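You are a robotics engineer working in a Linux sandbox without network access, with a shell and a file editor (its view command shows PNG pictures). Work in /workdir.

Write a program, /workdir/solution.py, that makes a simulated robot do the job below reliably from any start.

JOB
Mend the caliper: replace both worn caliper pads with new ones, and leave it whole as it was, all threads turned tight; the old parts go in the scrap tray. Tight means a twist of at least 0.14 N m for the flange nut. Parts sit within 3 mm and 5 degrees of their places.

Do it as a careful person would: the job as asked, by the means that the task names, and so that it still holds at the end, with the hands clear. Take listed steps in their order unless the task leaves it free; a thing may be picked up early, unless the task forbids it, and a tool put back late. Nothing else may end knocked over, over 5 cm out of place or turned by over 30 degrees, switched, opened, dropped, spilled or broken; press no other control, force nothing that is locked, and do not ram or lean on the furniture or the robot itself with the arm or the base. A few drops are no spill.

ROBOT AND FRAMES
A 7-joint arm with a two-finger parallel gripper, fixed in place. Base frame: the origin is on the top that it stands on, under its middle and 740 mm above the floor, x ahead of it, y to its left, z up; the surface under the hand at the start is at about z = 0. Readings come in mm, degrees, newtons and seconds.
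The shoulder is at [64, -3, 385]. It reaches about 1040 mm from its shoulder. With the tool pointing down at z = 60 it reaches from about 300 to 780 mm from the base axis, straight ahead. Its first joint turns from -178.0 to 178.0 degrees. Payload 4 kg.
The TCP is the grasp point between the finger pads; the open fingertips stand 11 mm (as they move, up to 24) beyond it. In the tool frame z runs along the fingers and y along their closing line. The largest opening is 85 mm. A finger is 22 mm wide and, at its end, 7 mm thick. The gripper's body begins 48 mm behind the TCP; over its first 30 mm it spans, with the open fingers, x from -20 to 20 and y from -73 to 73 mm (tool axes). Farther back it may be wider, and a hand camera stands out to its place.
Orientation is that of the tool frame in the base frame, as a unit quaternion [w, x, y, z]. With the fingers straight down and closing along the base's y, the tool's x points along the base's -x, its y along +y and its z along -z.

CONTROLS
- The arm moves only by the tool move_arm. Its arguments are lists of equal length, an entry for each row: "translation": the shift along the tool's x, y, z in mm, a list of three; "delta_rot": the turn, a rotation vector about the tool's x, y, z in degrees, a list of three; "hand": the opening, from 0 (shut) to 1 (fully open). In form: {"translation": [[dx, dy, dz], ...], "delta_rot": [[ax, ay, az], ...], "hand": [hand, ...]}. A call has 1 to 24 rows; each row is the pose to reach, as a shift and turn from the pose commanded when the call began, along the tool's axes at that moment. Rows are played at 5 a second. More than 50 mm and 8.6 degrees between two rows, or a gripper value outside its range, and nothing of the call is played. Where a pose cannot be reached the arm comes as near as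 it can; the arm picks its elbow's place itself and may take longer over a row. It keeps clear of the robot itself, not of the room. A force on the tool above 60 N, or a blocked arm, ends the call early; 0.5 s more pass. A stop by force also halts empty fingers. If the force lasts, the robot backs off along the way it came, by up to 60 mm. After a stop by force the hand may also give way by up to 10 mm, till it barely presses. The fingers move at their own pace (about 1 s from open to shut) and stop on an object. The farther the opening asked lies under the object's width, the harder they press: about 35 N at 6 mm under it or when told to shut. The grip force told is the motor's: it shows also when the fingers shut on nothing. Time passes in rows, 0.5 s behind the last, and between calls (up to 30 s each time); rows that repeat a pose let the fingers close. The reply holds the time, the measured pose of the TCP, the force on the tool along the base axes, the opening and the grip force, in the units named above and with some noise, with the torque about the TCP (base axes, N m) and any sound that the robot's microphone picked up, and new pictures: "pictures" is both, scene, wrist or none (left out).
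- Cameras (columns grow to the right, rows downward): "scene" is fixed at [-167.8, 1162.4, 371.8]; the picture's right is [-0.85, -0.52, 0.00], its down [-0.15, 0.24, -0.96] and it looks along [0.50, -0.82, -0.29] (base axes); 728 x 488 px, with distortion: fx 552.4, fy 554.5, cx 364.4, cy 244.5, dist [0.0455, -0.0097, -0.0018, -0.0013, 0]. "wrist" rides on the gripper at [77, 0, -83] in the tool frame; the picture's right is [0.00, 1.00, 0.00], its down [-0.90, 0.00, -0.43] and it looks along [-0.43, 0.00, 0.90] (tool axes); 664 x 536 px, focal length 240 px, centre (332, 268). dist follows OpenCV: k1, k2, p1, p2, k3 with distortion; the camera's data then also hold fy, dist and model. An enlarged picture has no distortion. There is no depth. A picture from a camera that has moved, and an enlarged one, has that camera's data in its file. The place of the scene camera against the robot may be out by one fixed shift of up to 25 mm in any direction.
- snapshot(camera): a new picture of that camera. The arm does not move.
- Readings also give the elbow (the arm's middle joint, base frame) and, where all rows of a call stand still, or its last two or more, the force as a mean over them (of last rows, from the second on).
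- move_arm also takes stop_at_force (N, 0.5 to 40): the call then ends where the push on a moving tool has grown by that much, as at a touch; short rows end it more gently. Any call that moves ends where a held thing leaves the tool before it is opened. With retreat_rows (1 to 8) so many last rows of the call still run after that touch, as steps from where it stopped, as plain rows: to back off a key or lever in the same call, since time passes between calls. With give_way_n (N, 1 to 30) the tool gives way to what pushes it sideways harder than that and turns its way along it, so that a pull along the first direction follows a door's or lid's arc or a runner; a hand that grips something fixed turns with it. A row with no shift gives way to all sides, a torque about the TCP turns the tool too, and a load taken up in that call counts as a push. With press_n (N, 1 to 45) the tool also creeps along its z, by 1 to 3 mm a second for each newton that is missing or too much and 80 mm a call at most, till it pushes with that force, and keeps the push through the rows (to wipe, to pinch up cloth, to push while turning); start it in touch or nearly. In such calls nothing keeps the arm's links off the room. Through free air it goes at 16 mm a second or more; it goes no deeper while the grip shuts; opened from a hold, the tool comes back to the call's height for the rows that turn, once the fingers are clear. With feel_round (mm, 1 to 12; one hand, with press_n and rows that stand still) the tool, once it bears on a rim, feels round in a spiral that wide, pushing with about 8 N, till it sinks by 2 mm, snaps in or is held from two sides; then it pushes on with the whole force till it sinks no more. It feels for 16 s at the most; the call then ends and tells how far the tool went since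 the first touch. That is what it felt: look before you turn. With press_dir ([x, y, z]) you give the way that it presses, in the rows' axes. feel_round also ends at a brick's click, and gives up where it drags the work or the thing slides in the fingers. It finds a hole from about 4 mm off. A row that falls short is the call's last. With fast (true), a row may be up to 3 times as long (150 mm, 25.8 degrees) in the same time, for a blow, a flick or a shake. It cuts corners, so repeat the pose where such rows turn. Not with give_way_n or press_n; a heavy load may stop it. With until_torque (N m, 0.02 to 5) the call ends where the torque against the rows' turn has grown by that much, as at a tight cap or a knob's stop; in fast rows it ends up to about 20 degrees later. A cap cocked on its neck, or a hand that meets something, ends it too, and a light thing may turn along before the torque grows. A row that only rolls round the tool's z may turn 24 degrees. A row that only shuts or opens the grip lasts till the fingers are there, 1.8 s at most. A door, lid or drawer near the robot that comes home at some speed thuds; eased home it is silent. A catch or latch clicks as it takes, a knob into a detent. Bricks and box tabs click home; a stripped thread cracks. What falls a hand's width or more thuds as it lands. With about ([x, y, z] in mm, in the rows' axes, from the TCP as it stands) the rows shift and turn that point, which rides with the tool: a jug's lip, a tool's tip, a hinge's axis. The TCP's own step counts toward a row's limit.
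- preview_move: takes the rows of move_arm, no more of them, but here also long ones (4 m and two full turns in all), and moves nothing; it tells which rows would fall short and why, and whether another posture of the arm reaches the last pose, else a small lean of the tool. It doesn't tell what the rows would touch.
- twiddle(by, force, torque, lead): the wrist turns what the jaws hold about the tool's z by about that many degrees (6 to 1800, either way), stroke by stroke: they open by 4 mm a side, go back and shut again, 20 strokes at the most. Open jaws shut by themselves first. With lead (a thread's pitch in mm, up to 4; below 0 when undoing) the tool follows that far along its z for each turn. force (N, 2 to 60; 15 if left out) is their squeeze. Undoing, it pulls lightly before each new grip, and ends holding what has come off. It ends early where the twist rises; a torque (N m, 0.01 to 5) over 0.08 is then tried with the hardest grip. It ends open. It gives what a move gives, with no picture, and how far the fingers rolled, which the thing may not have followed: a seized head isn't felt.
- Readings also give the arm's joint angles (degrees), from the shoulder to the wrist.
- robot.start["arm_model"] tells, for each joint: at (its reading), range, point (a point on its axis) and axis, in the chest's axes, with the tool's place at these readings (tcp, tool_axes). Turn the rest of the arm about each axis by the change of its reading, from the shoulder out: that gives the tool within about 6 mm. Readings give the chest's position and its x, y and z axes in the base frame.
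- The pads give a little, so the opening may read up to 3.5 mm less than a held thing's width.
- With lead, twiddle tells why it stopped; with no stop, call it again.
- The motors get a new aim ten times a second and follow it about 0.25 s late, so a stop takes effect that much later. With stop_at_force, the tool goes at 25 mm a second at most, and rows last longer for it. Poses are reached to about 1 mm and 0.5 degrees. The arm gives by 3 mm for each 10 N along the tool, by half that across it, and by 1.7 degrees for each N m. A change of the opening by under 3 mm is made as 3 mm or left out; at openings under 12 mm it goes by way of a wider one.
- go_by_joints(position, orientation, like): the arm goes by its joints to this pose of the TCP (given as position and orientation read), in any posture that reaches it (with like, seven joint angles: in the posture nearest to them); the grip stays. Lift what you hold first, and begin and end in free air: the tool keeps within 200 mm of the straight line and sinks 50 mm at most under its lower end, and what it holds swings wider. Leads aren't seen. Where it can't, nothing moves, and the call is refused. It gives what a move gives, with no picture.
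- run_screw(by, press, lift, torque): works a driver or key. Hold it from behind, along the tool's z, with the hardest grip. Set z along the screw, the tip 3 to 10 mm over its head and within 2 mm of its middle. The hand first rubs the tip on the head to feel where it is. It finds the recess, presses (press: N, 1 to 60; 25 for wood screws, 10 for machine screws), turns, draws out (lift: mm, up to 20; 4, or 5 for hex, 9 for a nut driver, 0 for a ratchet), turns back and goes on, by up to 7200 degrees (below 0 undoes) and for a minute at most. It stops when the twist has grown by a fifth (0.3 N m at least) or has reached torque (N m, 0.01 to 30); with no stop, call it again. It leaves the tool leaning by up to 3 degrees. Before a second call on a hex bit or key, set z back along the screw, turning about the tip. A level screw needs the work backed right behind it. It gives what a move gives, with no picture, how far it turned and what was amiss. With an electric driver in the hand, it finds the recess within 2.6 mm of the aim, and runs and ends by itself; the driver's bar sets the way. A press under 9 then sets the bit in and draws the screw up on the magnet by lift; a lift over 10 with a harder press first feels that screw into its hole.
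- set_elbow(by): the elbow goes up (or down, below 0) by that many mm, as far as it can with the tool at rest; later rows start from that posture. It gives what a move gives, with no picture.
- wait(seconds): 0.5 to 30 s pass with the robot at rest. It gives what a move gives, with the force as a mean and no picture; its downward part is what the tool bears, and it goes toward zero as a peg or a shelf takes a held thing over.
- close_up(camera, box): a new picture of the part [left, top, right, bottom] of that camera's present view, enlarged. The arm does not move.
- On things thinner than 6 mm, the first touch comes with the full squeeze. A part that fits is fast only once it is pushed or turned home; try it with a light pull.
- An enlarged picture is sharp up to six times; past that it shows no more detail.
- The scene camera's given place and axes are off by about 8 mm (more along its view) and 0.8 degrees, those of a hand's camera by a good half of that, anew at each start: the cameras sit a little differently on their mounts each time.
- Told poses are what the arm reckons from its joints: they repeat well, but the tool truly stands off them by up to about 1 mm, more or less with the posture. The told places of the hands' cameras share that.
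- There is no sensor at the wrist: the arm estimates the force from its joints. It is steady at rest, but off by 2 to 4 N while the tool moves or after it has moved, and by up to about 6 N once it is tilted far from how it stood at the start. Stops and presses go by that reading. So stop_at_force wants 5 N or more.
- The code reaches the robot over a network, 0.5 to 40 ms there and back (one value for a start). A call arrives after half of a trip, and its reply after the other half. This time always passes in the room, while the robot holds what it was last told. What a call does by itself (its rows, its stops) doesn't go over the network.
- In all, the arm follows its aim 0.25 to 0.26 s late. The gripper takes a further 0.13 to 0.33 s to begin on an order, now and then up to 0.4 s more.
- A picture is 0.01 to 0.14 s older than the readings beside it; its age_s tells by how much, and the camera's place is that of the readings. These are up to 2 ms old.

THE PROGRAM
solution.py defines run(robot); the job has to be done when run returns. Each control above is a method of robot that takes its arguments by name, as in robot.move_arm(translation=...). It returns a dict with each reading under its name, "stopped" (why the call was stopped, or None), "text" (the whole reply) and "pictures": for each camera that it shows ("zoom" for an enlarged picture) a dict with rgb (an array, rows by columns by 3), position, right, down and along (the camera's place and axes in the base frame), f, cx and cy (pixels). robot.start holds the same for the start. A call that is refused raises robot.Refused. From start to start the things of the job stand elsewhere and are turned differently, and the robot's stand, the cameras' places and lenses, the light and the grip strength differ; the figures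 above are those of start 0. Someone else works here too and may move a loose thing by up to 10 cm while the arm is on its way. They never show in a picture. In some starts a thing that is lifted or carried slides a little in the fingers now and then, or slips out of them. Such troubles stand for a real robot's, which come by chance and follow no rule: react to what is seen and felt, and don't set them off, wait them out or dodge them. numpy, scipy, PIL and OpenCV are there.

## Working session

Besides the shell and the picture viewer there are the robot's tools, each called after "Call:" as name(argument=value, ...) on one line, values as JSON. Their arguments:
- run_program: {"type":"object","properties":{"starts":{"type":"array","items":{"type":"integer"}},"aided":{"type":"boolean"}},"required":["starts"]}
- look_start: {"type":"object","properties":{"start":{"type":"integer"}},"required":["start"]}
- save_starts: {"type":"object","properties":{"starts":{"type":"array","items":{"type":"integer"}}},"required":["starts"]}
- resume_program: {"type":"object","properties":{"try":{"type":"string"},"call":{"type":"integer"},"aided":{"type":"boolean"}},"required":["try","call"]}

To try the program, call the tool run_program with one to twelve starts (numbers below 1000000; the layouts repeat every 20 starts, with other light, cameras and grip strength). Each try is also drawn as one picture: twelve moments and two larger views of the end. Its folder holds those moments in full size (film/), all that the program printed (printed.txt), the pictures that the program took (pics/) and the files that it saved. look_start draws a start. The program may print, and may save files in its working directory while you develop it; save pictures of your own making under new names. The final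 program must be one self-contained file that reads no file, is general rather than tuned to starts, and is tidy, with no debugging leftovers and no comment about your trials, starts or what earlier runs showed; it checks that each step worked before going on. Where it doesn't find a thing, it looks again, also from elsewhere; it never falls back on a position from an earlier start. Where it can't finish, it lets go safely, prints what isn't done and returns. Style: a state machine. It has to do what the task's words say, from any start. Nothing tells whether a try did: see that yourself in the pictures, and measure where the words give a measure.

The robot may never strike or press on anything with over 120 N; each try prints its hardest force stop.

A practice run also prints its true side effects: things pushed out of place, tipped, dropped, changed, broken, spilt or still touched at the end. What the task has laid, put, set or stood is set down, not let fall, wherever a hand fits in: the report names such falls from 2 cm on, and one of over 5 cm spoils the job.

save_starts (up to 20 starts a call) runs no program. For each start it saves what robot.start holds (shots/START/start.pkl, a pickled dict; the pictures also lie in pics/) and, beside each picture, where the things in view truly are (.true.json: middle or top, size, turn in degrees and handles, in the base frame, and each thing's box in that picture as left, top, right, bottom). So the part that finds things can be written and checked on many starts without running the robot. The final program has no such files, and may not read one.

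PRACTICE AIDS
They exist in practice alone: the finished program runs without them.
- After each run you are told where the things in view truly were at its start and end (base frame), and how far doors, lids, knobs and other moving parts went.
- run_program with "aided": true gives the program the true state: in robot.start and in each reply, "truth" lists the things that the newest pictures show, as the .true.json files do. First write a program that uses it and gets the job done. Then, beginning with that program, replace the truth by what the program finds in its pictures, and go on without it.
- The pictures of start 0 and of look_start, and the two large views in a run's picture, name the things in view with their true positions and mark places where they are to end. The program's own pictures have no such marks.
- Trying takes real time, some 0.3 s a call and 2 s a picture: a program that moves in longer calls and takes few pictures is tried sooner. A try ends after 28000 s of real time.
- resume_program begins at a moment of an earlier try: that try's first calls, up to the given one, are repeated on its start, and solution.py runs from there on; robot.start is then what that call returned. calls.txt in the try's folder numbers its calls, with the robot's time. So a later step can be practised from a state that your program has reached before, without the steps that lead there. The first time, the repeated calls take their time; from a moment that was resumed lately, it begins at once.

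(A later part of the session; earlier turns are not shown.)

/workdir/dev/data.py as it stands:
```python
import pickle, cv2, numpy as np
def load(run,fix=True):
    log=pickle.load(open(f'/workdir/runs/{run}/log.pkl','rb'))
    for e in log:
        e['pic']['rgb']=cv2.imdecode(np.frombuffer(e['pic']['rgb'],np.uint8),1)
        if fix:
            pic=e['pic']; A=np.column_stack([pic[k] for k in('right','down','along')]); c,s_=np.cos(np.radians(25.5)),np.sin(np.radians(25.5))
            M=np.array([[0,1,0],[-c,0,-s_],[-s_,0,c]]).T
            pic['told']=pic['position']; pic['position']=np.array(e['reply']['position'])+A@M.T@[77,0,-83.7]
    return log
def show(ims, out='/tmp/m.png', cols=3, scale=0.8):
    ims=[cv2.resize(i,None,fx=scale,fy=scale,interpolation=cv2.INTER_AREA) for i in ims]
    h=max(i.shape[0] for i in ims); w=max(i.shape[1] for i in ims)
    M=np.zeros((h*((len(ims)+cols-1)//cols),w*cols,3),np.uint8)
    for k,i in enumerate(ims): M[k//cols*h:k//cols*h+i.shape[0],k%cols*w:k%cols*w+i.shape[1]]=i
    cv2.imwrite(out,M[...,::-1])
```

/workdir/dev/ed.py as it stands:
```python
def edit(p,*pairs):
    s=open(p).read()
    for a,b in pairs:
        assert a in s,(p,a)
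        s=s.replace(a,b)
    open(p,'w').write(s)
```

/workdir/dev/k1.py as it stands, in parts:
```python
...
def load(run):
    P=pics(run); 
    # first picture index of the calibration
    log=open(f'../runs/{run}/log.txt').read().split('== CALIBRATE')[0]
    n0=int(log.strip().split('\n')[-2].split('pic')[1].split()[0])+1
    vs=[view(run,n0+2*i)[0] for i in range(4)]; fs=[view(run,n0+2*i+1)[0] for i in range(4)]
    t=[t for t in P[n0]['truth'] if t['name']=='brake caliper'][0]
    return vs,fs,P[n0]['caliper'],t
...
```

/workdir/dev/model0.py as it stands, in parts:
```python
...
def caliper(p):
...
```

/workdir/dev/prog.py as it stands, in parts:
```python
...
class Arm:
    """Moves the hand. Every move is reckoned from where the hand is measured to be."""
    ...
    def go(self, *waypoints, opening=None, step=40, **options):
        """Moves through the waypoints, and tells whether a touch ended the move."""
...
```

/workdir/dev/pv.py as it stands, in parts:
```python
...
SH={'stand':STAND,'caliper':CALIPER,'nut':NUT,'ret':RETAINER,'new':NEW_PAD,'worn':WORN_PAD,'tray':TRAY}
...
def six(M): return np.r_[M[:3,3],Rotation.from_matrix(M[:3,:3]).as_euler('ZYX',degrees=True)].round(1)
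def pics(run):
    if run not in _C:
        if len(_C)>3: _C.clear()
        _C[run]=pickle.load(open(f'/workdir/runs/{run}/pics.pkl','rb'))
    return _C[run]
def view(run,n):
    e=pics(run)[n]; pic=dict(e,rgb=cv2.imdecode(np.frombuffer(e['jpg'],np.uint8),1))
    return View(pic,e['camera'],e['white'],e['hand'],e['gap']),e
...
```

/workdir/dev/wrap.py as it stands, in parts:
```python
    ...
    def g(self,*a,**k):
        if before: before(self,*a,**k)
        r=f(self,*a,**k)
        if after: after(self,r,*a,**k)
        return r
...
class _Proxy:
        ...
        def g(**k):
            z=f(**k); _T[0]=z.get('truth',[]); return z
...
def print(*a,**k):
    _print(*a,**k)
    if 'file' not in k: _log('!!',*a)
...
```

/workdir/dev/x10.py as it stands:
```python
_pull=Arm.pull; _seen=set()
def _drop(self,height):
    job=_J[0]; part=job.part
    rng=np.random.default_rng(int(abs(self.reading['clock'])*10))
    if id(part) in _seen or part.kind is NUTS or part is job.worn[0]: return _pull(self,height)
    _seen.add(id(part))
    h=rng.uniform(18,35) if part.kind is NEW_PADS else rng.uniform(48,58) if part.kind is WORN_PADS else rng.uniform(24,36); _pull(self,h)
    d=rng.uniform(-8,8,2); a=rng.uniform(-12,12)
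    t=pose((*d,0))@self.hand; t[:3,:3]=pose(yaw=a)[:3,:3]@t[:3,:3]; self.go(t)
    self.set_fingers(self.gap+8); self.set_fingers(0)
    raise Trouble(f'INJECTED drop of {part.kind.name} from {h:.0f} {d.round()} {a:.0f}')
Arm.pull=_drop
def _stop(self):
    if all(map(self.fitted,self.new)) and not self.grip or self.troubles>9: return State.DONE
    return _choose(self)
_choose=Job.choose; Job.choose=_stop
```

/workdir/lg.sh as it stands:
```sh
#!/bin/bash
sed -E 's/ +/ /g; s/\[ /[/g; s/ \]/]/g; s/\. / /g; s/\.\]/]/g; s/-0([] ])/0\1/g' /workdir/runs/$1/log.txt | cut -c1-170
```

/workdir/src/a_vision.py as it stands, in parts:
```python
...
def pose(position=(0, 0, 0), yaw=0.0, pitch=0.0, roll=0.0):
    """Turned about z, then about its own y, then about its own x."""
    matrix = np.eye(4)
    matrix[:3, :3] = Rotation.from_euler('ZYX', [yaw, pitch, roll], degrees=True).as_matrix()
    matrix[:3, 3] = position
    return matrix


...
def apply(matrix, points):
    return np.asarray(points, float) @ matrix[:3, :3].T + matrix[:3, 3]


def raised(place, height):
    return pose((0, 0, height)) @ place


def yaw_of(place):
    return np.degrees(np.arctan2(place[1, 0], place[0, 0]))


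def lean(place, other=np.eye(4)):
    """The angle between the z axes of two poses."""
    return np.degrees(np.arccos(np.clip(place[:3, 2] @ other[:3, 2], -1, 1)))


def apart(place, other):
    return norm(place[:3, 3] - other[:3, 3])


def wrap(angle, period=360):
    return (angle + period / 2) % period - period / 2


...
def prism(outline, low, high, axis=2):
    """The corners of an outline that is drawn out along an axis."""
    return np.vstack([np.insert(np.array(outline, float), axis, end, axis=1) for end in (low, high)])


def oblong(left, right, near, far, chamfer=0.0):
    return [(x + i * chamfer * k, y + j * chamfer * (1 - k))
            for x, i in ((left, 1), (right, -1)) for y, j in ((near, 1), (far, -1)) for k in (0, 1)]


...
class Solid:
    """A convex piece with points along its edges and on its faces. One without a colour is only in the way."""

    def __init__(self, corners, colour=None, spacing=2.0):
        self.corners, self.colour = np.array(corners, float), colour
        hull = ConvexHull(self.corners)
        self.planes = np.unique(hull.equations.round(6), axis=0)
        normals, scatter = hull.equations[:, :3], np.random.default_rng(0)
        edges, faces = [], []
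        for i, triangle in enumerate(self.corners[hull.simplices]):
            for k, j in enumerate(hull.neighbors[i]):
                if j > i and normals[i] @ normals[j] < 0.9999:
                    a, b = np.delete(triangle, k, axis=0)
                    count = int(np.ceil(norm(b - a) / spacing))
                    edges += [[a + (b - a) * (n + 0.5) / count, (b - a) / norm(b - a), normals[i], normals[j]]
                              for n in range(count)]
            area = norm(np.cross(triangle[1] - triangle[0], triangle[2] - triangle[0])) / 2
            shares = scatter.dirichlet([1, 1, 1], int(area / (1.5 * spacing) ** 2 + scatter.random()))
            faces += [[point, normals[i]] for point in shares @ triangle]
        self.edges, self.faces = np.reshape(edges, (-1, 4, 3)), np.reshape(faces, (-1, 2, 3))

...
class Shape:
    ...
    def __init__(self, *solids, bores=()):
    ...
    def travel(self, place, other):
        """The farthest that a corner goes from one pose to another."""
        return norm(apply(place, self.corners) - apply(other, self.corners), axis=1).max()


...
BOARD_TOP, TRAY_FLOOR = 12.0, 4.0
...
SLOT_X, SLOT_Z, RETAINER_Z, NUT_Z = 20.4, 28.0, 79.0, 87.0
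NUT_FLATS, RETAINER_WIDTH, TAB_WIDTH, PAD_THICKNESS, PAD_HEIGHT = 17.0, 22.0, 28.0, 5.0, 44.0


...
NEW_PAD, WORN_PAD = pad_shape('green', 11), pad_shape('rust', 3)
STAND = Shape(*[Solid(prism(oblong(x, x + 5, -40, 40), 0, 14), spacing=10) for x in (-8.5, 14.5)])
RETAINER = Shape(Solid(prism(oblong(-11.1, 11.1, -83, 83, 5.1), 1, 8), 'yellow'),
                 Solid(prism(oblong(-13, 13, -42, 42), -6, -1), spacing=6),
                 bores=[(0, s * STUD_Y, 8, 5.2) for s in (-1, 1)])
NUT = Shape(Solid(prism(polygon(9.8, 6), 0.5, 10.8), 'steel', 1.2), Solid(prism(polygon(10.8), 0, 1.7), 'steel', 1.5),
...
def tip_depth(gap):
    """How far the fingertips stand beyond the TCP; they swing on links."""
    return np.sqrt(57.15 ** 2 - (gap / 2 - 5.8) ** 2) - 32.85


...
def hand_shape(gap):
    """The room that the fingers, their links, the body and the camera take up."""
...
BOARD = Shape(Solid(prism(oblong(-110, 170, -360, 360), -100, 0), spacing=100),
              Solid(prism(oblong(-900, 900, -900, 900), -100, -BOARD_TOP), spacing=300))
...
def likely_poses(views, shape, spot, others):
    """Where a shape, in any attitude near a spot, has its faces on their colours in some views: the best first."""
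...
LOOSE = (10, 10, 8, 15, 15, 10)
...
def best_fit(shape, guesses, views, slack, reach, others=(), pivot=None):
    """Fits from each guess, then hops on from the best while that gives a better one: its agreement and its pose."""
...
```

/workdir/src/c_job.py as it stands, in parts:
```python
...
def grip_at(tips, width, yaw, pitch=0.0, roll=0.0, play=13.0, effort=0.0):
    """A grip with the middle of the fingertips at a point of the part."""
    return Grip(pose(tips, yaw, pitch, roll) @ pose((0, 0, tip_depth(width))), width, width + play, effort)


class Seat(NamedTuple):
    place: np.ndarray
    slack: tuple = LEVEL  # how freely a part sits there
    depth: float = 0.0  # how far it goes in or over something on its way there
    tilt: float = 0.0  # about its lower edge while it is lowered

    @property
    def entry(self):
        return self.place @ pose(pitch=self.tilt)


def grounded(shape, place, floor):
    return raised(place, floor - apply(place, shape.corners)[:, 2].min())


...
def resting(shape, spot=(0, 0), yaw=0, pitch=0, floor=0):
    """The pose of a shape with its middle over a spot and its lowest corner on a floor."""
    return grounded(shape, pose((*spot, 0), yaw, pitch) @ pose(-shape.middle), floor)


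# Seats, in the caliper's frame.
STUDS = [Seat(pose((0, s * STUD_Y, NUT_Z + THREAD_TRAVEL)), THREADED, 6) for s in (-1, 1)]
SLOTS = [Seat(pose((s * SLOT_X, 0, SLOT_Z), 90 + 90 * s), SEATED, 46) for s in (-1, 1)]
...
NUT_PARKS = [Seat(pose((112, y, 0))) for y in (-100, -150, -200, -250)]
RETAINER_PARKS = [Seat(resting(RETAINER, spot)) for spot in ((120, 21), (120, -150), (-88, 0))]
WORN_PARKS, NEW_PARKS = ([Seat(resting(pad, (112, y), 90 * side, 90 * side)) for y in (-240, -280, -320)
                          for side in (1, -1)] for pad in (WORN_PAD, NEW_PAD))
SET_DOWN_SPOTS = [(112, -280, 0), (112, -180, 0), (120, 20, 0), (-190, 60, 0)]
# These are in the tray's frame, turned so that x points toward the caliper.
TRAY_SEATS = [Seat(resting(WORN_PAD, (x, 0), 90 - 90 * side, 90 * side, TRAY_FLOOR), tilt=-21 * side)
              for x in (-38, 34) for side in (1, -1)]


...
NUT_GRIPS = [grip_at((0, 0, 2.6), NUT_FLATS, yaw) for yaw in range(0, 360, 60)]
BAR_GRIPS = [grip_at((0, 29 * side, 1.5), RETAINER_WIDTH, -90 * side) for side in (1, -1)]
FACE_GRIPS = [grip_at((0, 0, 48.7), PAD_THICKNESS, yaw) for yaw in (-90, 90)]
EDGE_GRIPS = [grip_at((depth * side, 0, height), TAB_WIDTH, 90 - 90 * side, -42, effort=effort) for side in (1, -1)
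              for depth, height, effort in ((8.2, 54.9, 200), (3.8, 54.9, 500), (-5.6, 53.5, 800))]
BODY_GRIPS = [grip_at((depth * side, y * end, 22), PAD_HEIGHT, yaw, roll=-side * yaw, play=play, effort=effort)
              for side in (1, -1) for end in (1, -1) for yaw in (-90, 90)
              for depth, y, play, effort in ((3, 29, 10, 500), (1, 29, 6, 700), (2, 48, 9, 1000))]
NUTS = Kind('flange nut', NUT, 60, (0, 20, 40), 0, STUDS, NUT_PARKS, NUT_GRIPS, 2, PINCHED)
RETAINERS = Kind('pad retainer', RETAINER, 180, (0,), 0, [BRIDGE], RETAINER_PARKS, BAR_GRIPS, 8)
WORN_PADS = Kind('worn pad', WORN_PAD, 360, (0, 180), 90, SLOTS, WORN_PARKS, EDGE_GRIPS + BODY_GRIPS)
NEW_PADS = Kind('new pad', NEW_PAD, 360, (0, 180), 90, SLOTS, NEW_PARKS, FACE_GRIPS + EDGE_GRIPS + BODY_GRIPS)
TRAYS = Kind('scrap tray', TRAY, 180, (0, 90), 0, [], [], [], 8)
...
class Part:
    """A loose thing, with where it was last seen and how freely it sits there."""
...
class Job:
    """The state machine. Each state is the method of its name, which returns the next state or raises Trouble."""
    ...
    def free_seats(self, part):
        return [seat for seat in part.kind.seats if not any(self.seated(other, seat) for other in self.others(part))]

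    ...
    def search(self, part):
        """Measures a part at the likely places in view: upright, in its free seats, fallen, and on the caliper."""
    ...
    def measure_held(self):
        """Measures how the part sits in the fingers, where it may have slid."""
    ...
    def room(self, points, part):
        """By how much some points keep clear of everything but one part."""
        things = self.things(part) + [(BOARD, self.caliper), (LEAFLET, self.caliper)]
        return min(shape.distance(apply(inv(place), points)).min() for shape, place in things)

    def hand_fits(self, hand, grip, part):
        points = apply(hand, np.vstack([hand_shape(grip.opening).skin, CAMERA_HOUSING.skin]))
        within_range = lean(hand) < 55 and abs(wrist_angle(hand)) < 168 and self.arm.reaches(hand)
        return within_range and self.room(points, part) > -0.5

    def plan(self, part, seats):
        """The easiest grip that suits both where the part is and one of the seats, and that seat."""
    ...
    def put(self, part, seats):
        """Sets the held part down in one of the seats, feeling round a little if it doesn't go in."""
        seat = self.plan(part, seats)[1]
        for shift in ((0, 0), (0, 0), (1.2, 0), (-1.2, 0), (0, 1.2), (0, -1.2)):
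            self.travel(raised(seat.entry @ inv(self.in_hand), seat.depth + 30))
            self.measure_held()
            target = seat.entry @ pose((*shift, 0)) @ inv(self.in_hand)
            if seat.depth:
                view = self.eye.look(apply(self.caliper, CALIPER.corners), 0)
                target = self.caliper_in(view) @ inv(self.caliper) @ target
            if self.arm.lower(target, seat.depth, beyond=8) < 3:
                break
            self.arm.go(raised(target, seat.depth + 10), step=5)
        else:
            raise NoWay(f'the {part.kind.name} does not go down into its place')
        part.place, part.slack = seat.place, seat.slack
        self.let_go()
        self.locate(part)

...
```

```bash
cd /workdir; for d in runs/054*; do r=$(basename $d); echo "# $r"; ./lg.sh $r | grep -B1 STUDY | grep -v '^--' | awk '/fit/{sc=$6} /STUDY/{print sc,$0}' | awk '{k=$3 $4 $5 $6; if(n++<2 || $0!~/xxx/ && FILENAME=="x")print}' ; done; ./lg.sh 054_start157 | grep -B1 STUDY; ./lg.sh 054_start153 | awk '/INJECTED drop of worn/{c++} c>=1' | head -50
```

```text
# 054_start140
0.72 404 STUDY True [1.4 4 84.5 -17.1 -17.9 -180] other err [0.5 0.2 -0.4] tilt 163
0.72 451 STUDY True [1.3 3.9 85 -17.1 -17.9 -180] other err [0.4 0.1 0] tilt 163
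# 054_start141
0.53 410 STUDY True [-8.5 0 91.8 -179.7 -69.4 179.6] other err [-0.5 0.4 -0.7] tilt 112
0.59 457 STUDY True [-8.5 0.1 91.5 -179.8 -68.9 179.7] other err [-0.5 0.5 -1] tilt 112
# 054_start144
0.67 413 STUDY True [0.2 4.2 109.9 -169 -0.3 180] other err [-0.1 -0.4 6.7] tilt 0 <<<<
0.66 460 STUDY True [0.1 4.3 109.7 11 0.2 180] other err [-0.2 -0.3 6.5] tilt 0 <<<<
# 054_start145
0.58 426 STUDY True [10.1 -4.1 85.1 5.4 89.6 5.1] other err [0.4 -0.3 0] tilt 90
0.60 475 STUDY True [10 -4.3 84.8 3.2 89.7 2.9] other err [0.3 -0.4 -0.3] tilt 90
# 054_start146
0.58 407 STUDY True [0.1 -5.3 109.9 7.3 0 -179.9] other err [-0.4 0 6.8] tilt 0 <<<<
0.58 453 STUDY True [0.1 -5.1 110.2 7.3 0.4 -180] other err [-0.4 0.1 7] tilt 0 <<<<
# 054_start148
0.74 413 STUDY True [12 -0.4 102.9 179.2 -46.8 -179.8] other err [5.4 -0.7 4.9] tilt 47 <<<<
0.74 460 STUDY True [11.8 -0.5 102.6 179.2 -46.8 -179.7] other err [5.3 -0.8 4.7] tilt 47 <<<<
# 054_start149
0.76 429 STUDY True [1.7 -6.8 88.6 161.8 -37.3 178.1] other err [3.7 -1.4 4.6] tilt 38 <<<<
0.76 477 STUDY True [1.7 -6.7 88.8 161.8 -37.5 178.1] other err [3.7 -1.3 4.8] tilt 38 <<<<
# 054_start150
0.63 410 STUDY True [0.1 -1.6 88 14.9 0 179.8] other err [0 -0.6 5.8] tilt 0 <<<<
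0.63 456 STUDY True [0.3 -1.7 88.1 14.9 -0.1 179.8] other err [0.2 -0.7 6] tilt 0 <<<<
# 054_start153
0.68 404 STUDY True [-2.1 -1 110 -5.8 -0.6 -179.9] other err [0 0.3 6.8] tilt 0 <<<<
0.69 451 STUDY True [-2.1 -1 109.9 -5.8 -0.5 -179.9] other err [0 0.3 6.7] tilt 0 <<<<
# 054_start157
0.66 404 STUDY True [-4.9 9.1 88.8 13 -5.8 -9.9] other err [-0.1 0.7 -0.2] tilt 11
0.59 551 STUDY True [22.8 -3.8 73.5 170.6 0.3 -0.1] other err [0 0.9 -0.5] tilt 0
404 fit ret pic 35 0.66 [-4.9 9.1 88.8 13 -5.8 -9.9] err [-0.1 0.7 -0.2] tilt 11
404 STUDY True [-4.9 9.1 88.8 13 -5.8 -9.9] other err [-0.1 0.7 -0.2] tilt 11
--
551 fit worn pic 48 0.59 [22.8 -3.8 73.5 170.6 0.3 -0.1] err [0 0.9 -0.5] tilt 0
551 STUDY True [22.8 -3.8 73.5 170.6 0.3 -0.1] other err [0 0.9 -0.5] tilt 0
--
661 fit new pic 57 0.58 [30.6 -235.6 12.8 -8.1 -0.2 0.1] err [0.6 0 -1.2] tilt 0
661 STUDY True [30.6 -235.6 12.8 -8.1 -0.2 0.1] other err [0.6 0 -1.2] tilt 0
--
751 fit new pic 65 0.59 [-43.8 -226.5 13.3 -6.5 -0.3 -0.1] err [0.1 0.4 -0.7] tilt 0
751 STUDY True [-43.8 -226.5 13.3 -6.5 -0.3 -0.1] other err [0.1 0.4 -0.7] tilt 0
705 !! SCRAP: INJECTED drop of worn pad from 49 [-1 -2] 6
705 == RECOVER
706 fingers 20 20.1 0.0
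706 swing from [119 49 38 116 38 23 58] [-92 284 656]
707 swung [119 49 37 116 39 23 57] [237 428 161 6]
709 swing from [61 32 -7 96 5 52 116] [174 193 741]
721 swung [60 32 -8 96 6 52 -114] [253 431 241 137]
724 swing from [60 30 -8 92 5 58 -113] [170 182 748]
731 swung [59 31 -11 92 7 58 5] [254 433 270 -103]
734 swing from [60 31 -12 92 7 58 4] [171 182 747]
740 swung [59 31 -13 92 7 58 123] [238 440 270 17]
742 fit worn pic 60 0.64 [17.2 -1.1 78.6 157.9 89.9 -29.3] err [0.6 0.1 -1] tilt 90
742 STUDY True [17.2 -1.1 78.6 157.9 89.9 -29.3] other err [0.6 0.1 -1] tilt 90
742 == SCRAP
754 swing from [64 35 -12 82 8 64 120] [172 215 729]
759 swung [66 35 -6 82 4 63 23] [232 489 280 -84]
761 fit tray pic 63 0.60 [-0.2 250.8 0 0 0 0] err [0 1.2 -0.2] tilt 0
761 fit worn pic 64 0.60 [0.3 323.4 9.5 -158.1 90 -68.1] err [-0.5 0.7 -0.2] tilt 90
762 swing from [69 36 -7 87 5 59 20] [154 225 728]
768 swung [69 35 -6 87 4 58 -69] [206 486 253 -173]
770 fit worn pic 65 0.62 [17.1 -1.4 79 116.4 89.9 -70.9] err [0.5 -0.2 -0.6] tilt 90
776 lower short 0.1 lateral [-0.2 0.7] hand [-53.6 -9.7 100.6 -172.9 47.8 -0.1] F [1.4, 0.6, -0.9] q [126 58 29 114 48 31 -147]
777 fingers 0 28.1 21.6
785 swing from [64 40 -20 79 14 63 -79] [184 238 709]
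790 swung [77 38 4 80 -3 62 17] [198 520 261 -90]
793 fit worn pic 66 0.46 in hand [11.9 -0.1 -83.6 0 -1.2 -0.1] err [0.5 0 -0.9] tilt 26
795 lower short 27.4 lateral [1.4 9.7] hand [1.1 184.8 76.5 -89.5 49 0.8] F [0.0, -0.9, -0.9] q [46 65 -31 110 3 -33 38]
797 go failed: at [224.1 618.5 119.2 -84.8 64.6 4.2] aim [array([224.9, 605.5, 70.9, -90.1, 70.2, 0])] [37.9, 73.6, -35.8, 115.0, 18.7, -51.4, 39.8] clock: 796.9 position
797 !! SCRAP: stopped in row 5: the force on the tool passed its limit at 71 N (the readings are from after the stop); the commanded pose is now the measured one
797 == RECOVER
799 == SCRAP
803 swing from [71 42 -6 67 4 70 19] [157 266 696]
804 swung [78 42 8 67 -6 71 26] [220 558 282 -84]
805 fit tray pic 67 0.59 [-0.3 250.6 0 0 0 0] err [-0.1 1 -0.2] tilt 0
805 fit worn pic 68 0.61 [0.2 323.1 9.5 -153.6 90 -63.7] err [-0.5 0.4 -0.2] tilt 90
805 == PARK
805 !! PARK: there is no way to take the worn pad where it is to go
805 == SET_DOWN
816 lower short -7.5 lateral [0.9 0] hand [113.8 -279.7 76.3 -151.7 0.3 -0.3] F [3.0, 0.3, -0.8] q [33 40 7 132 -30 9 30]
817 fingers 41.0 40.7 0.1
820 == RECOVER
821 fingers 52.7 52.8 0.0
824 swing from [49 15 28 122 -9 45 12] [138 81 790]
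831 swung [12 16 -18 120 7 45 -115] [352 145 259 99]
834 swing from [12 14 -17 120 6 47 -114] [159 16 793]
840 swung [4 15 -28 119 10 48 0] [350 147 271 -142]
843 swing from [6 16 -29 119 10 48 -2] [171 5 791]
850 swung [7 16 -28 119 10 47 118] [343 163 270 -22]
851 fit worn pic 69 0.40 [79.3 -298.1 2.1 12.7 -89.5 -164.8] err [0.4 -0.4 -0.8] tilt 90
851 STUDY True [79.3 -298.1 2.5 8.7 -90 -160.9] LEVEL err [0.4 -0.4 -0.2] tilt 90
```

```bash
cd /workdir/dev; a=""; for s in 140 141 144 145 146 148 149 150; do n=$(../lg.sh 054_start$s | grep -B1 STUDY | grep fit | tail -1 | awk '{print $5}'); a="$a 054_start$s:$n"; done; python3 pv.py $a
```

```text
(no output)
```

View /tmp/m.png

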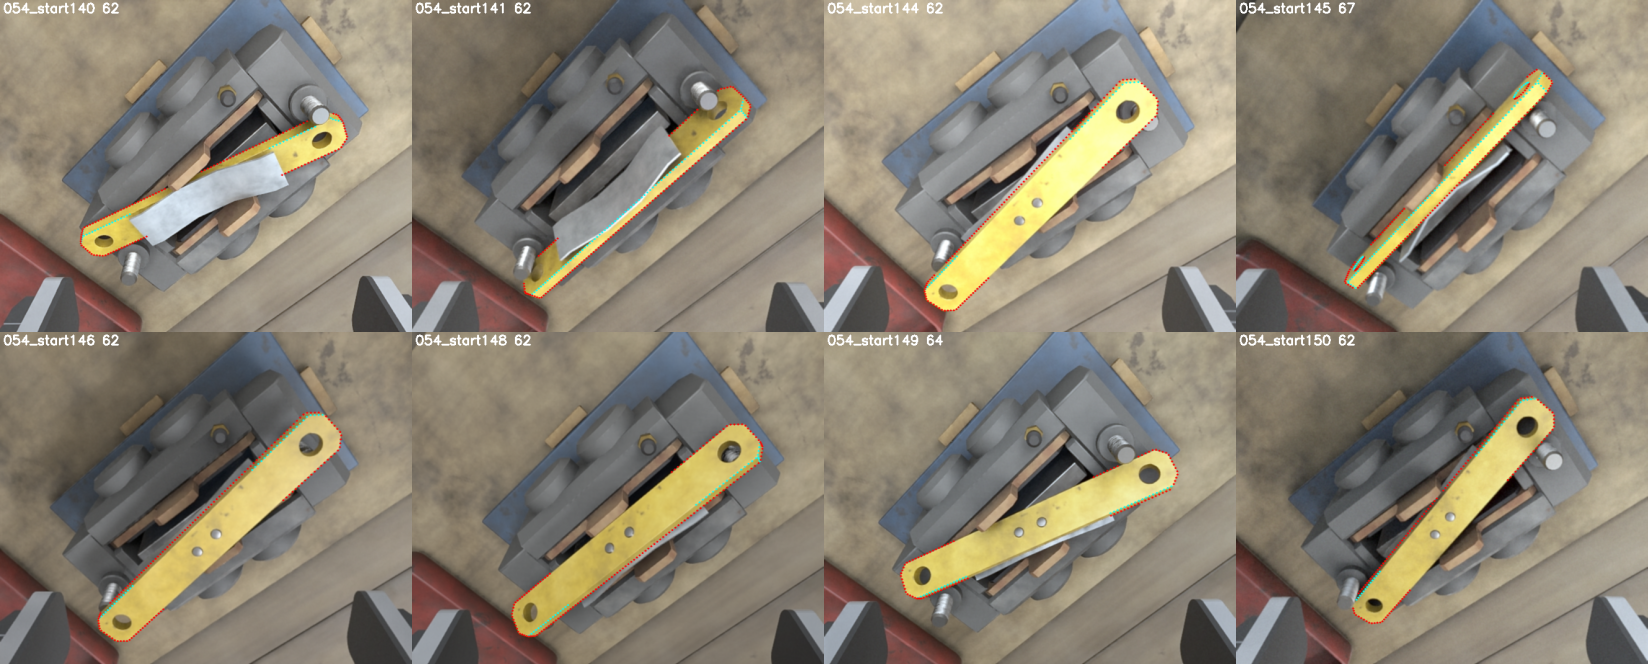

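```bash
cd /workdir; cat > /tmp/e.py <<'E'
import sys; sys.path.insert(0,'/workdir/dev')
from ed import edit
edit('/workdir/src/a_vision.py',
('''    def __init__(self, corners, colour=None, spacing=2.0):
''','''    def __init__(self, corners, colour=None, spacing=2.0, sharp=True):
'''),
("                if j > i and normals[i] @ normals[j] < 0.9999:","                if sharp and j > i and normals[i] @ normals[j] < 0.9999:"),
('''                 Solid(prism(oblong(-13, 13, -42, 42), -6, -1), spacing=6),
''','''                 Solid(prism(oblong(-13, 13, -42, 42), -5.8, -1), spacing=6),
                 Solid(prism(oblong(-10, 10, -38, 38), -6, -5), 'steel', sharp=False),
'''))
edit('/workdir/src/c_job.py',
('''    tilt: float = 0.0  # about its lower edge while it is lowered

    @property
    def entry(self):
        return self.place @ pose(pitch=self.tilt)
''','''    tilt: np.ndarray = np.eye(4)  # its pose from there when it is let go

    @property
    def entry(self):
        return self.place @ self.tilt
'''),
('''# Seats, in the caliper's frame.
''','''def floor_seat(shape, spot, yaw=0, pitch=0, tilt=0, floor=0):
    """A seat on a floor, where a part is set down on one edge with a tilt and tips flat."""
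    place = resting(shape, spot, yaw, pitch, floor)
    return Seat(place, tilt=inv(place) @ grounded(shape, place @ pose(pitch=tilt), floor))


# Seats, in the caliper's frame.
'''),
('''RETAINER_PARKS = [Seat(resting(RETAINER, spot)) for spot in ((120, 21), (120, -150), (-88, 0))]
WORN_PARKS, NEW_PARKS = ([Seat(resting(pad, (112, y), 90 * side, 90 * side)) for y in (-240, -280, -320)
                          for side in (1, -1)] for pad in (WORN_PAD, NEW_PAD))
''','''RETAINER_PARKS = [floor_seat(RETAINER, spot, tilt=tilt) for tilt in (0, 38, -38)
                  for spot in ((120, 21), (120, -270), (-88, 0))]
WORN_PARKS, NEW_PARKS = ([floor_seat(pad, (112, y), 90 * side, 90 * side, -tilt * side) for tilt in (0, 40)
                          for y in (-240, -280, -320) for side in (1, -1)] for pad in (WORN_PAD, NEW_PAD))
'''),
('''TRAY_SEATS = [Seat(resting(WORN_PAD, (x, 0), 90 - 90 * side, 90 * side, TRAY_FLOOR), tilt=-21 * side)
              for x in (-38, 34) for side in (1, -1)]
''','''TRAY_SEATS = [floor_seat(WORN_PAD, (x, 0), 90 - 90 * side, 90 * side, -tilt * side, TRAY_FLOOR)
              for tilt in (21, 36, 51) for x in (-38, 34) for side in (1, -1)]
'''),
('''        for shift in ((0, 0), (0, 0), (1.2, 0), (-1.2, 0), (0, 1.2), (0, -1.2)):
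            self.travel(raised(seat.entry @ inv(self.in_hand), seat.depth + 30))
            self.measure_held()
            target = seat.entry @ pose((*shift, 0)) @ inv(self.in_hand)
''','''        for shift in ((0, 0), (0, 0), (0, 0), (1.2, 0), (-1.2, 0), (0, 1.2), (0, -1.2)):
            self.travel(raised(seat.entry @ inv(self.in_hand), seat.depth + 30))
            self.measure_held()
            target = seat.entry @ pose((*shift, 0)) @ inv(self.in_hand)
            if not self.hand_fits(target, self.grip, part):
                seat = self.plan(part, seats)[1]
                continue
'''),
("            self.arm.go(raised(target, seat.depth + 10), step=5)\n","            self.arm.go(raised(self.arm.hand, seat.depth + 10), step=5)\n"))
E
python3 /tmp/e.py; ./build.sh dev/x10.py; cd dev; cat > t17.py <<'E'
"""offline study on logged three-view sets; saves the scenes"""
import sys,time,re,glob,os
from pv import *
TN={'nut':'flange nut','ret':'pad retainer','new':'new caliper pad','worn':'worn caliper pad'}
def sets(run):
    L=open(f'/workdir/runs/{run}/log.txt').read().split('\n'); out=[]; seen=[]
    for i,l in enumerate(L):
        if 'STUDY' in l:
            m=re.search(r'fit (\w+) pic (\d+)',L[i-1]); e=pics(run)[int(m[2])]; p=e['fits'][-1][1]
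            if not any(k==m[1] and apart(p,q)<3 for k,q in seen): out.append((m[1],int(m[2])))
            seen.append((m[1],p))
    return out
scenes=pickle.load(open('scenes.pkl','rb')) if os.path.exists('scenes.pkl') else {}
for d in sorted(glob.glob('/workdir/runs/'+sys.argv[1]+'*')):
    run=os.path.basename(d)
    for kind,n in sets(run):
        vs=[view(run,k) for k in (n,n+1,n+2)]; views=[v for v,e in vs]; e=vs[0][1]; f=e['fits'][-1]
        others=[(SH[a],b) for a,b in f[3]]; shape=SH[kind]; spot=apply(f[4][0],shape.middle)
        tr=min([t for t in vs[2][1]['truth'] if t['name']==TN[kind]],key=lambda t:norm(t['centre']-spot))
        c=likely_poses(views,shape,spot,others+[(BOARD,e['caliper'])])
        s,q=best_fit(shape,[f[4][0]]+c[:8],views,LOOSE,8,others)
        first=[i for i,p in enumerate(c) if shape.travel(p,q)<15][:1]
        print(run,kind,n,round(s,2),six(inv(e['caliper'])@q),'err',(apply(q,shape.middle)-tr['centre']).round(1),round(lean(q)),tr['tilt'],first,flush=True)
        scenes[run,n]=dict(kind=kind,place=q,others=f[3],caliper=e['caliper'])
pickle.dump(scenes,open('scenes.pkl','wb'))
E
python3 t17.py 054
```

```text
1457 dev/prog.py
054_start140 ret 35 0.7 [   1.4    4.    84.5  -17.1  -17.7 -180. ] err [ 0.5  0.2 -0.4] 162 163 [1]
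054_start141 ret 35 0.55 [  -8.4   -0.    91.8 -179.7  -69.3  179.6] err [-0.5  0.4 -0.7] 111 112 [0]
054_start144 ret 35 0.66 [  0.1   4.2 100.8  11.    0.4   0.1] err [-0.2 -0.4 -0.4] 0 0 [9]
054_start145 ret 40 0.58 [  10.1   -4.1   85.1 -173.8  -89.6   -5.9] err [ 0.4 -0.3  0. ] 90 90 [0]
054_start146 ret 35 0.55 [   0.1   -5.3  100.9 -172.7   -0.3   -0.1] err [-0.4  0.  -0.3] 0 0 [0]
054_start148 ret 35 0.73 [  5.4  -0.4  96.7 179.2 -46.9   0.2] err [ 0.3 -0.7  0.1] 47 47 [0]
054_start149 ret 40 0.74 [ -3.4  -4.8  81.5 161.8 -37.2  -1.9] err [-0.2  0.2 -1. ] 37 38 [0]
054_start150 ret 35 0.61 [   0.1   -1.6   79.1 -165.1    0.1    0.2] err [ 0.  -0.6 -1.1] 0 0 [0]
054_start153 ret 35 0.68 [ -2.   -1.  100.9 174.2   0.6  -0.1] err [ 0.1  0.3 -0.3] 1 0 [0]
054_start153 ret 47 0.68 [ -2.   -1.  100.7 174.2   0.7  -0.1] err [ 0.1  0.3 -0.5] 1 0 [0]
054_start153 worn 60 0.64 [ 17.2  -1.1  78.6 157.9  89.9 -29.3] err [ 0.6  0.1 -1. ] 90 90 [0]
054_start153 worn 69 0.4 [  79.3 -298.1    2.1   12.7  -89.5 -164.8] err [ 0.4 -0.4 -0.8] 90 90 [0]
054_start153 worn 85 0.6 [  75.7 -290.4    4.6  144.6   89.8  116.6] err [ 0.8  0.3 -1.1] 90 90 [0]
054_start157 ret 35 0.66 [-4.9  9.1 88.8 13.  -5.7 -9.9] err [-0.1  0.7 -0.2] 11 11 [1]
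054_start157 worn 48 0.59 [ 22.8  -3.8  73.5 170.6   0.3  -0.1] err [ 0.   0.9 -0.5] 0 0 [0]
054_start157 new 57 0.58 [  30.6 -235.6   12.8   -8.1   -0.2    0.1] err [ 0.6  0.  -1.2] 0 0 [0]
054_start157 new 65 0.6 [ -43.7 -226.8   13.1   -6.5   -0.5   -0.1] err [ 0.1  0.2 -0.9] 0 0 [0]
```

```bash
cd /workdir; cat > /tmp/e.py <<'E'
import sys; sys.path.insert(0,'/workdir/dev')
from ed import edit
edit('/workdir/src/c_job.py',
('''BAR_GRIPS = [grip_at((0, 29 * side, 1.5), RETAINER_WIDTH, -90 * side) for side in (1, -1)]
''','''BAR_GRIPS = [grip_at((0, 29 * side, 1.5), RETAINER_WIDTH, -90 * side) for side in (1, -1)]
BAR_GRIPS += [grip_at((0, y, height), RETAINER_WIDTH, yaw, play=play, effort=effort + 4 * abs(y))
              for y in (0, -29, 29, -44, 44) for yaw in (-90, 90)
              for height, play, effort in ((1.5, 13, 400), (3.5, 7, 700))]
FLANK_GRIPS = [grip_at((4 * side, y, 3), RETAINER_THICKNESS, yaw, roll=side * yaw, play=play, effort=effort + 4 * abs(y))
               for y in (0, -29, 29) for yaw in (-90, 90) for side in (1, -1) for play, effort in ((12, 900), (7, 1200))]
'''),
("RETAINER_PARKS, BAR_GRIPS, 8)","RETAINER_PARKS, BAR_GRIPS + FLANK_GRIPS, 8)"))
edit('/workdir/src/a_vision.py',
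("NUT_FLATS, RETAINER_WIDTH, TAB_WIDTH, PAD_THICKNESS, PAD_HEIGHT = 17.0, 22.0, 28.0, 5.0, 44.0\n",
 "NUT_FLATS, RETAINER_WIDTH, RETAINER_THICKNESS = 17.0, 22.0, 11.0\nTAB_WIDTH, PAD_THICKNESS, PAD_HEIGHT = 28.0, 5.0, 44.0\n"))
E
python3 /tmp/e.py; ./build.sh dev/x10.py; cd dev; cat > t18.py <<'E'
"""planner on the saved scenes"""
import sys,time
from pv import *
scenes=pickle.load(open('scenes.pkl','rb'))
class R: start=pickle.load(open('/workdir/shots/0/start.pkl','rb'))
def job_of(sc):
    j=Job.__new__(Job); j.arm=Arm(R); j.caliper=sc['caliper']; j.grip=None
    j.tray,j.retainer=Part(TRAYS),Part(RETAINERS); j.nuts,j.worn,j.new=([Part(k),Part(k)] for k in (NUTS,WORN_PADS,NEW_PADS))
    pool={'tray':[j.tray],'ret':[j.retainer],'nut':list(j.nuts),'worn':list(j.worn),'new':list(j.new)}
    j.stands=[(STAND,b) for a,b in sc['others'] if a=='stand']
    for a,b in sc['others']:
        if a in pool: pool[a].pop(0).place=b
    j.part=pool[sc['kind']][0]; j.part.place=sc['place']; return j
def attempt(j,seats,frame):
    part=j.part; seats=[s._replace(place=frame@s.place) for s in seats]
    seats=[s for s in seats if s.depth or j.room(apply(s.place,part.shape.skin),part)>-.5]
    t=time.time()
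    try: g,s=j.plan(part,seats)
    except NoWay:
        best=max(((j.room(apply(part.place@g.place,hand_shape(g.opening).skin),part),i) for i,g in enumerate(part.kind.grips) if lean(part.place@g.place)<55),default=None)
        return f'NOWAY best room {best and (round(best[0],1),best[1])} {time.time()-t:.0f}s'
    return f'grip {six(g.place@pose((0,0,-tip_depth(g.width))))} w{g.width} o{g.opening} lean {lean(part.place@g.place):.0f}>{lean(s.entry@g.place):.0f} tilt {lean(s.tilt):.0f} {time.time()-t:.0f}s'
if __name__=='__main__':
  for key,sc in scenes.items():
    if len(sys.argv)>1 and not key[0].startswith(sys.argv[1]): continue
    j=job_of(sc); k=sc['kind']; print(key,k,six(inv(j.caliper)@sc['place']))
    if k=='worn':
        toward=np.degrees(np.arctan2(*(j.caliper[:3,3]-j.tray.middle)[1::-1]))
        print('    tray',attempt(j,TRAY_SEATS,pose(j.tray.place[:3,3],toward+wrap(yaw_of(j.tray.place)-toward,90))))
    if k=='new': print('    seat',attempt(j,j.free_seats(j.part),j.caliper))
    print('    park',attempt(j,j.part.kind.parks,j.caliper))
E
python3 t18.py
```

```text
long line 853
long line 854
1463 dev/prog.py
('054_start140', 35) ret [   1.4    4.    84.5  -17.1  -17.7 -180. ]
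    park NOWAY best room None 3s
('054_start141', 35) ret [  -8.4   -0.    91.8 -179.7  -69.3  179.6]
    park grip [ 4.  0.  3. 90.  0. 90.] w11.0 o23.0 lean 21>52 tilt 38 2s
('054_start144', 35) ret [  0.1   4.2 100.8  11.    0.4   0.1]
    park grip [  0.   29.    1.5 -90.    0.    0. ] w22.0 o35.0 lean 0>0 tilt 0 0s
('054_start145', 40) ret [  10.1   -4.1   85.1 -173.8  -89.6   -5.9]
    park grip [ 4.  0.  3. 90.  0. 90.] w11.0 o23.0 lean 0>52 tilt 38 1s
('054_start146', 35) ret [   0.1   -5.3  100.9 -172.7   -0.3   -0.1]
    park grip [  0.  -29.    1.5  90.    0.    0. ] w22.0 o35.0 lean 0>0 tilt 0 0s
('054_start148', 35) ret [  5.4  -0.4  96.7 179.2 -46.9   0.2]
    park grip [  4. -29.   3.  90.   0.  90.] w11.0 o23.0 lean 43>52 tilt 38 2s
('054_start149', 40) ret [ -3.4  -4.8  81.5 161.8 -37.2  -1.9]
    park grip [  4. -29.   3.  90.   0.  90.] w11.0 o23.0 lean 53>52 tilt 38 2s
('054_start150', 35) ret [   0.1   -1.6   79.1 -165.1    0.1    0.2]
    park grip [  0.   29.    1.5 -90.    0.    0. ] w22.0 o35.0 lean 0>0 tilt 0 0s
('054_start153', 35) ret [ -2.   -1.  100.9 174.2   0.6  -0.1]
    park grip [  0.  -29.    1.5  90.    0.    0. ] w22.0 o35.0 lean 1>0 tilt 0 0s
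('054_start153', 47) ret [ -2.   -1.  100.7 174.2   0.7  -0.1]
    park grip [  0.  -29.    1.5  90.    0.    0. ] w22.0 o35.0 lean 1>0 tilt 0 0s
('054_start153', 60) worn [ 17.2  -1.1  78.6 157.9  89.9 -29.3]
    tray grip [ -5.6   0.   53.5   0.  -42.    0. ] w28.0 o41.0 lean 48>27 tilt 21 0s
    park grip [  3. -29.  22.  90.   0. -90.] w44.0 o54.0 lean 0>0 tilt 0 0s
('054_start153', 69) worn [  79.3 -298.1    2.1   12.7  -89.5 -164.8]
    tray NOWAY best room (1.6, 19) 0s
    park grip [ -3.  29.  22. -90.   0. -90.] w44.0 o54.0 lean 1>0 tilt 0 0s
('054_start153', 85) worn [  75.7 -290.4    4.6  144.6   89.8  116.6]
    tray NOWAY best room (4.4, 16) 0s
    park grip [  3. -29.  22.  90.   0. -90.] w44.0 o54.0 lean 0>0 tilt 0 0s
('054_start157', 35) ret [-4.9  9.1 88.8 13.  -5.7 -9.9]
    park grip [  0.   29.    1.5 -90.    0.    0. ] w22.0 o35.0 lean 11>0 tilt 0 0s
('054_start157', 48) worn [ 22.8  -3.8  73.5 170.6   0.3  -0.1]
    tray grip [ -8.2   0.   54.9 180.  -42.    0. ] w28.0 o41.0 lean 42>27 tilt 21 0s
    park grip [ -8.2   0.   54.9 180.  -42.    0. ] w28.0 o41.0 lean 42>8 tilt 40 0s
('054_start157', 57) new [  30.6 -235.6   12.8   -8.1   -0.2    0.1]
    seat grip [  0.    0.   48.7 -90.    0.    0. ] w5.0 o18.0 lean 0>0 tilt 0 0s
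    park grip [  0.    0.   48.7 -90.    0.    0. ] w5.0 o18.0 lean 0>50 tilt 40 0s
('054_start157', 65) new [ -43.7 -226.8   13.1   -6.5   -0.5   -0.1]
    seat grip [ -8.2   0.   54.9 180.  -42.    0. ] w28.0 o41.0 lean 42>42 tilt 0 0s
    park grip [ -8.2   0.   54.9 180.  -42.    0. ] w28.0 o41.0 lean 42>8 tilt 40 0s
```

```bash
cd /workdir; head -c 600 runs/054_start148/calls.txt; echo; for r in 031_start44 032_start66 035_start1001 035_start1005 037_start1016 037_start1019 045_start1013 053_start153 054_start148 054_start149; do echo "# $r"; grep -n -B2 'left the tool' runs/$r/calls.txt | cut -c1-200; [ -f runs/$r/log.txt ] && ./lg.sh $r | grep -B4 -A4 'left the tool' | cut -c1-120; done | head -150
```

```text
1 0.0 s snapshot
2 3.3 s move_arm
3 5.6 s move_arm
4 5.6 s snapshot
5 6.3 s close_up
6 8.3 s move_arm
7 13.3 s go_by_joints
8 14.6 s move_arm
9 14.6 s snapshot
10 15.4 s close_up
11 17.3 s move_arm
12 22.6 s go_by_joints
13 23.9 s move_arm
14 23.9 s snapshot
15 24.7 s close_up
16 26.5 s move_arm
17 31.7 s go_by_joints
18 33.0 s move_arm
19 33.0 s snapshot
20 33.5 s close_up
21 36.4 s move_arm
22 36.4 s snapshot
23 36.8 s close_up
24 38.7 s move_arm
25 38.7 s close_up
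26 38.8 s close_up
27 40.1 s move_arm
28 45.5 s go_by_joints
29 46.8 s move_arm
30 46.8 s close_up
31 46.8 s close_up
32 48.0 s 
# 031_start44
452 fit new pic 13 0.54 [-37 -232.5 36.5 -179.4 56.9 -179.4] err [-0.4 -1 -1.1] tilt 122
459 lower short -0.2 lateral [-0.4 -0.1] hand [-8 -280.6 41.3 -89.7 -0.5 -33] F [3.0, -2.1, 2.9] q [42 56 6 113 -35 45 8
460 fingers 0 44.1 22.7
463 go failed: at [217.6 249.2 184 -89.9 -0.6 -32.7] aim [array([217.4, 249.5, 183.4, -89.7, -0.6, -33])] [45.0, 37.7, 1
463 !! PARK: stopped in row 4: the held thing left the tool; the commanded pose is now the measured one
463 == RECOVER
465 fingers 26.7 27.3 0.1
466 fit new pic 14 0.59 [-38.5 -249.7 37.9 -167.6 57.3 -178.8] err [-1.1 0.6 -0.6] tilt 122
466 == INSTALL
# 032_start66
546 fit new pic 60 0.72 [30.5 -230.3 0 -0.2 0 0] err [-0.2 0.5 -0.1] tilt 0
551 lower short 0.3 lateral [-0.2 0] hand [30.3 -230.3 73.2 89.9 -0.2 -0.2] F [0.2, -0.4, 0.2] q [78 45 36 133 -73 26 -7
552 fingers 0 4.8 25.6
555 go failed: at [254.6 250 213.4 89.7 -0.2 0.2] aim [array([255.3, 249.5, 213 , 89.8, 0.1, 0.2])] [97.3, 29.0, 62.3, 1
555 !! INSTALL: stopped in row 4: the held thing left the tool; the commanded pose is now the measured one
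555 == RECOVER
557 fingers 20 20.1 0.1
559 fit new pic 61 0.04 [33.3 -227.3 0.2 0.1 0.2 0.2] err [-37.3 1.4 22.1] tilt 115 <<<<
565 fit new pic 62 0.05 [32.9 -228.1 0.2 0 0.2 0.2] err [-37.7 0.6 22.1] tilt 115 <<<<
--
917 fit nut pic 98 0.77 [112.9 -149.5 0 180 0 0] err [-0.2 0.2 -0.7] tilt 0
922 lower short -0.5 lateral [0.6 0.1] hand [113.5 -149.5 26.4 -119.9 0.1 0.2] F [-1.0, 0.6, 0.8] q [64 53 22 110 -44 25
924 fingers 0 16.8 26.6
925 go failed: at [338.5 330.5 52.6 -120.4 0.1 0.2] aim [array([338.4, 330.3, 52.4, -120.4, 0.1, 0.2])] [65.9, 51.7, 23.
925 !! INSTALL: stopped in row 5: the held thing left the tool; the commanded pose is now the measured one
925 == RECOVER
927 fingers 20 20.1 0.0
929 fit nut pic 99 0.77 [113.6 -149.7 0 179.7 0 0] err [0.5 0.1 -0.7] tilt 0
929 == INSTALL
# 035_start1001
# 035_start1005
# 037_start1016
# 037_start1019
# 045_start1013
426 fit worn pic 43 0.55 [20.7 0 28.3 -179.9 0 0] err [-0.5 -0.5 -0.2] tilt 0
431 lower short 0.3 lateral [0.6 0.7] hand [13.6 0.7 101.1 0.1 -41.9 -0.1] F [-1.0, 2.5, 1.2] q [112 55 26 110 45 29 44]
433 fingers 0 28.0 36.9
434 go failed: at [237.8 429.6 143.2 0 -42.5 0.2] aim [array([237.9, 430.1, 162.6, 0 , -42.5, 0.2])] [111.5, 50.7, 26.0,
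434 !! SCRAP: stopped in row 9: the held thing left the tool; the commanded pose is now the measured one
434 == RECOVER
436 fingers 20 20.0 0.1
438 fit worn pic 44 0.54 [21.3 0.6 27.9 180 -0.1 0] err [0.1 -0.9 -0.5] tilt 0
438 == SCRAP
# 053_start153
193 fit nut pic 26 0.61 [0.3 -69.9 95.9 115.6 0 0] err [0.4 0.4 0.1] tilt 0
199 lower short 0.1 lateral [0.2 0.3] hand [0.5 -69.6 122.8 -124.5 0.1 0.1] F [1.6, -0.2, 0.1] q [60 37 -7 116 10 28 -19
200 fingers 0 16.7 22.3
205 go failed: at [337.6 329.6 112.5 -119.7 0.2 -0.3] aim [array([337.1, 330.3, 166.9, -120 , 0 , 0]), array([337.1, 330
205 !! PARK: stopped in row 5: the held thing left the tool; the commanded pose is now the measured one
205 == RECOVER
207 fingers 20 20.1 0.1
208 fit nut pic 27 0.08 [109.2 -101.6 0.1 101.4 -0.3 0] err [-14.7 2.7 -0.7] tilt 0 <<<<
208 fit nut pic 27 0.67 [124.3 -103.3 2.6 127.1 -0.1 0.1] err [0.4 1.1 1.9] tilt 0
--
593 fit new pic 57 0.56 [34.8 -235.4 0 -10.3 0 0] err [0.2 -2 -14.1] tilt 0 <<<<
600 lower short -0.2 lateral [0.9 -0.1] hand [36.1 -233 86.7 -100.3 0.1 -0.1] F [0.6, -0.4, 0.0] q [43 37 -2 138 11 6 24
601 fingers 0 4.9 20.0
604 go failed: at [261.1 198.4 213.3 -100.3 0.2 0] aim [array([261.4, 198.2, 213 , -100.3, 0.1, -0.1])] [34.5, 16.6, -11
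604 !! INSTALL: stopped in row 4: the held thing left the tool; the commanded pose is now the measured one
604 == RECOVER
606 fingers 20 20.1 0.0
606 swing from [34 17 -12 132 6 32 29] [161 63 788]
607 swung [18 19 -33 131 19 34 15] [261 198 213 -100]
# 054_start148
370 fit ret pic 34 0.71 [0 -1.4 78.2 0 0 0] err [0.2 -1.7 -1.1] tilt 0
375 lower short -0.1 lateral [0.2 -0.5] hand [0.3 27.1 103.6 -90.3 -0.2 -0.2] F [-1.9, 0.3, 1.7] q [61 58 -16 71 17 54 1
376 fingers 0 22.1 39.8
381 fingers 30.1 30.4 0.1
382 !! PARK: stopped in row 1: the held thing left the tool; the commanded pose is now the measured one
382 == RECOVER
384 fingers 20 20.0 0.0
387 swing from [57 44 -20 70 15 68 15] [225 243 687]
394 swung [74 43 13 70 -10 68 -103] [281 530 261 138]
# 054_start149
364 fit nut pic 37 0.71 [0.7 69.7 96.3 58.5 0 0] err [0.2 -0.1 0.4] tilt 0
370 lower short 0.5 lateral [-0.2 0.4] hand [0.5 70.1 123.6 -121.7 0 0] F [0.9, 2.4, 0.9] q [68 54 0 73 0 53 -10]
371 fingers 0 16.7 36.2
377 go failed: at [386.8 331.2 71.8 -119.7 -0.1 -0.2] aim [array([386.8, 330.3, 166.9, -119.9, 0 , 0]), array([386.8, 33
377 !! PARK: stopped in row 10: the held thing left the tool; the commanded pose is now the measured one
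377 == RECOVER
379 fingers 20 20.1 0.1
381 fit nut pic 38 0.71 [110.9 -151.5 0 60.3 0.1 0.2] err [-0.3 -0.2 -0.8] tilt 0
381 == PARK
```

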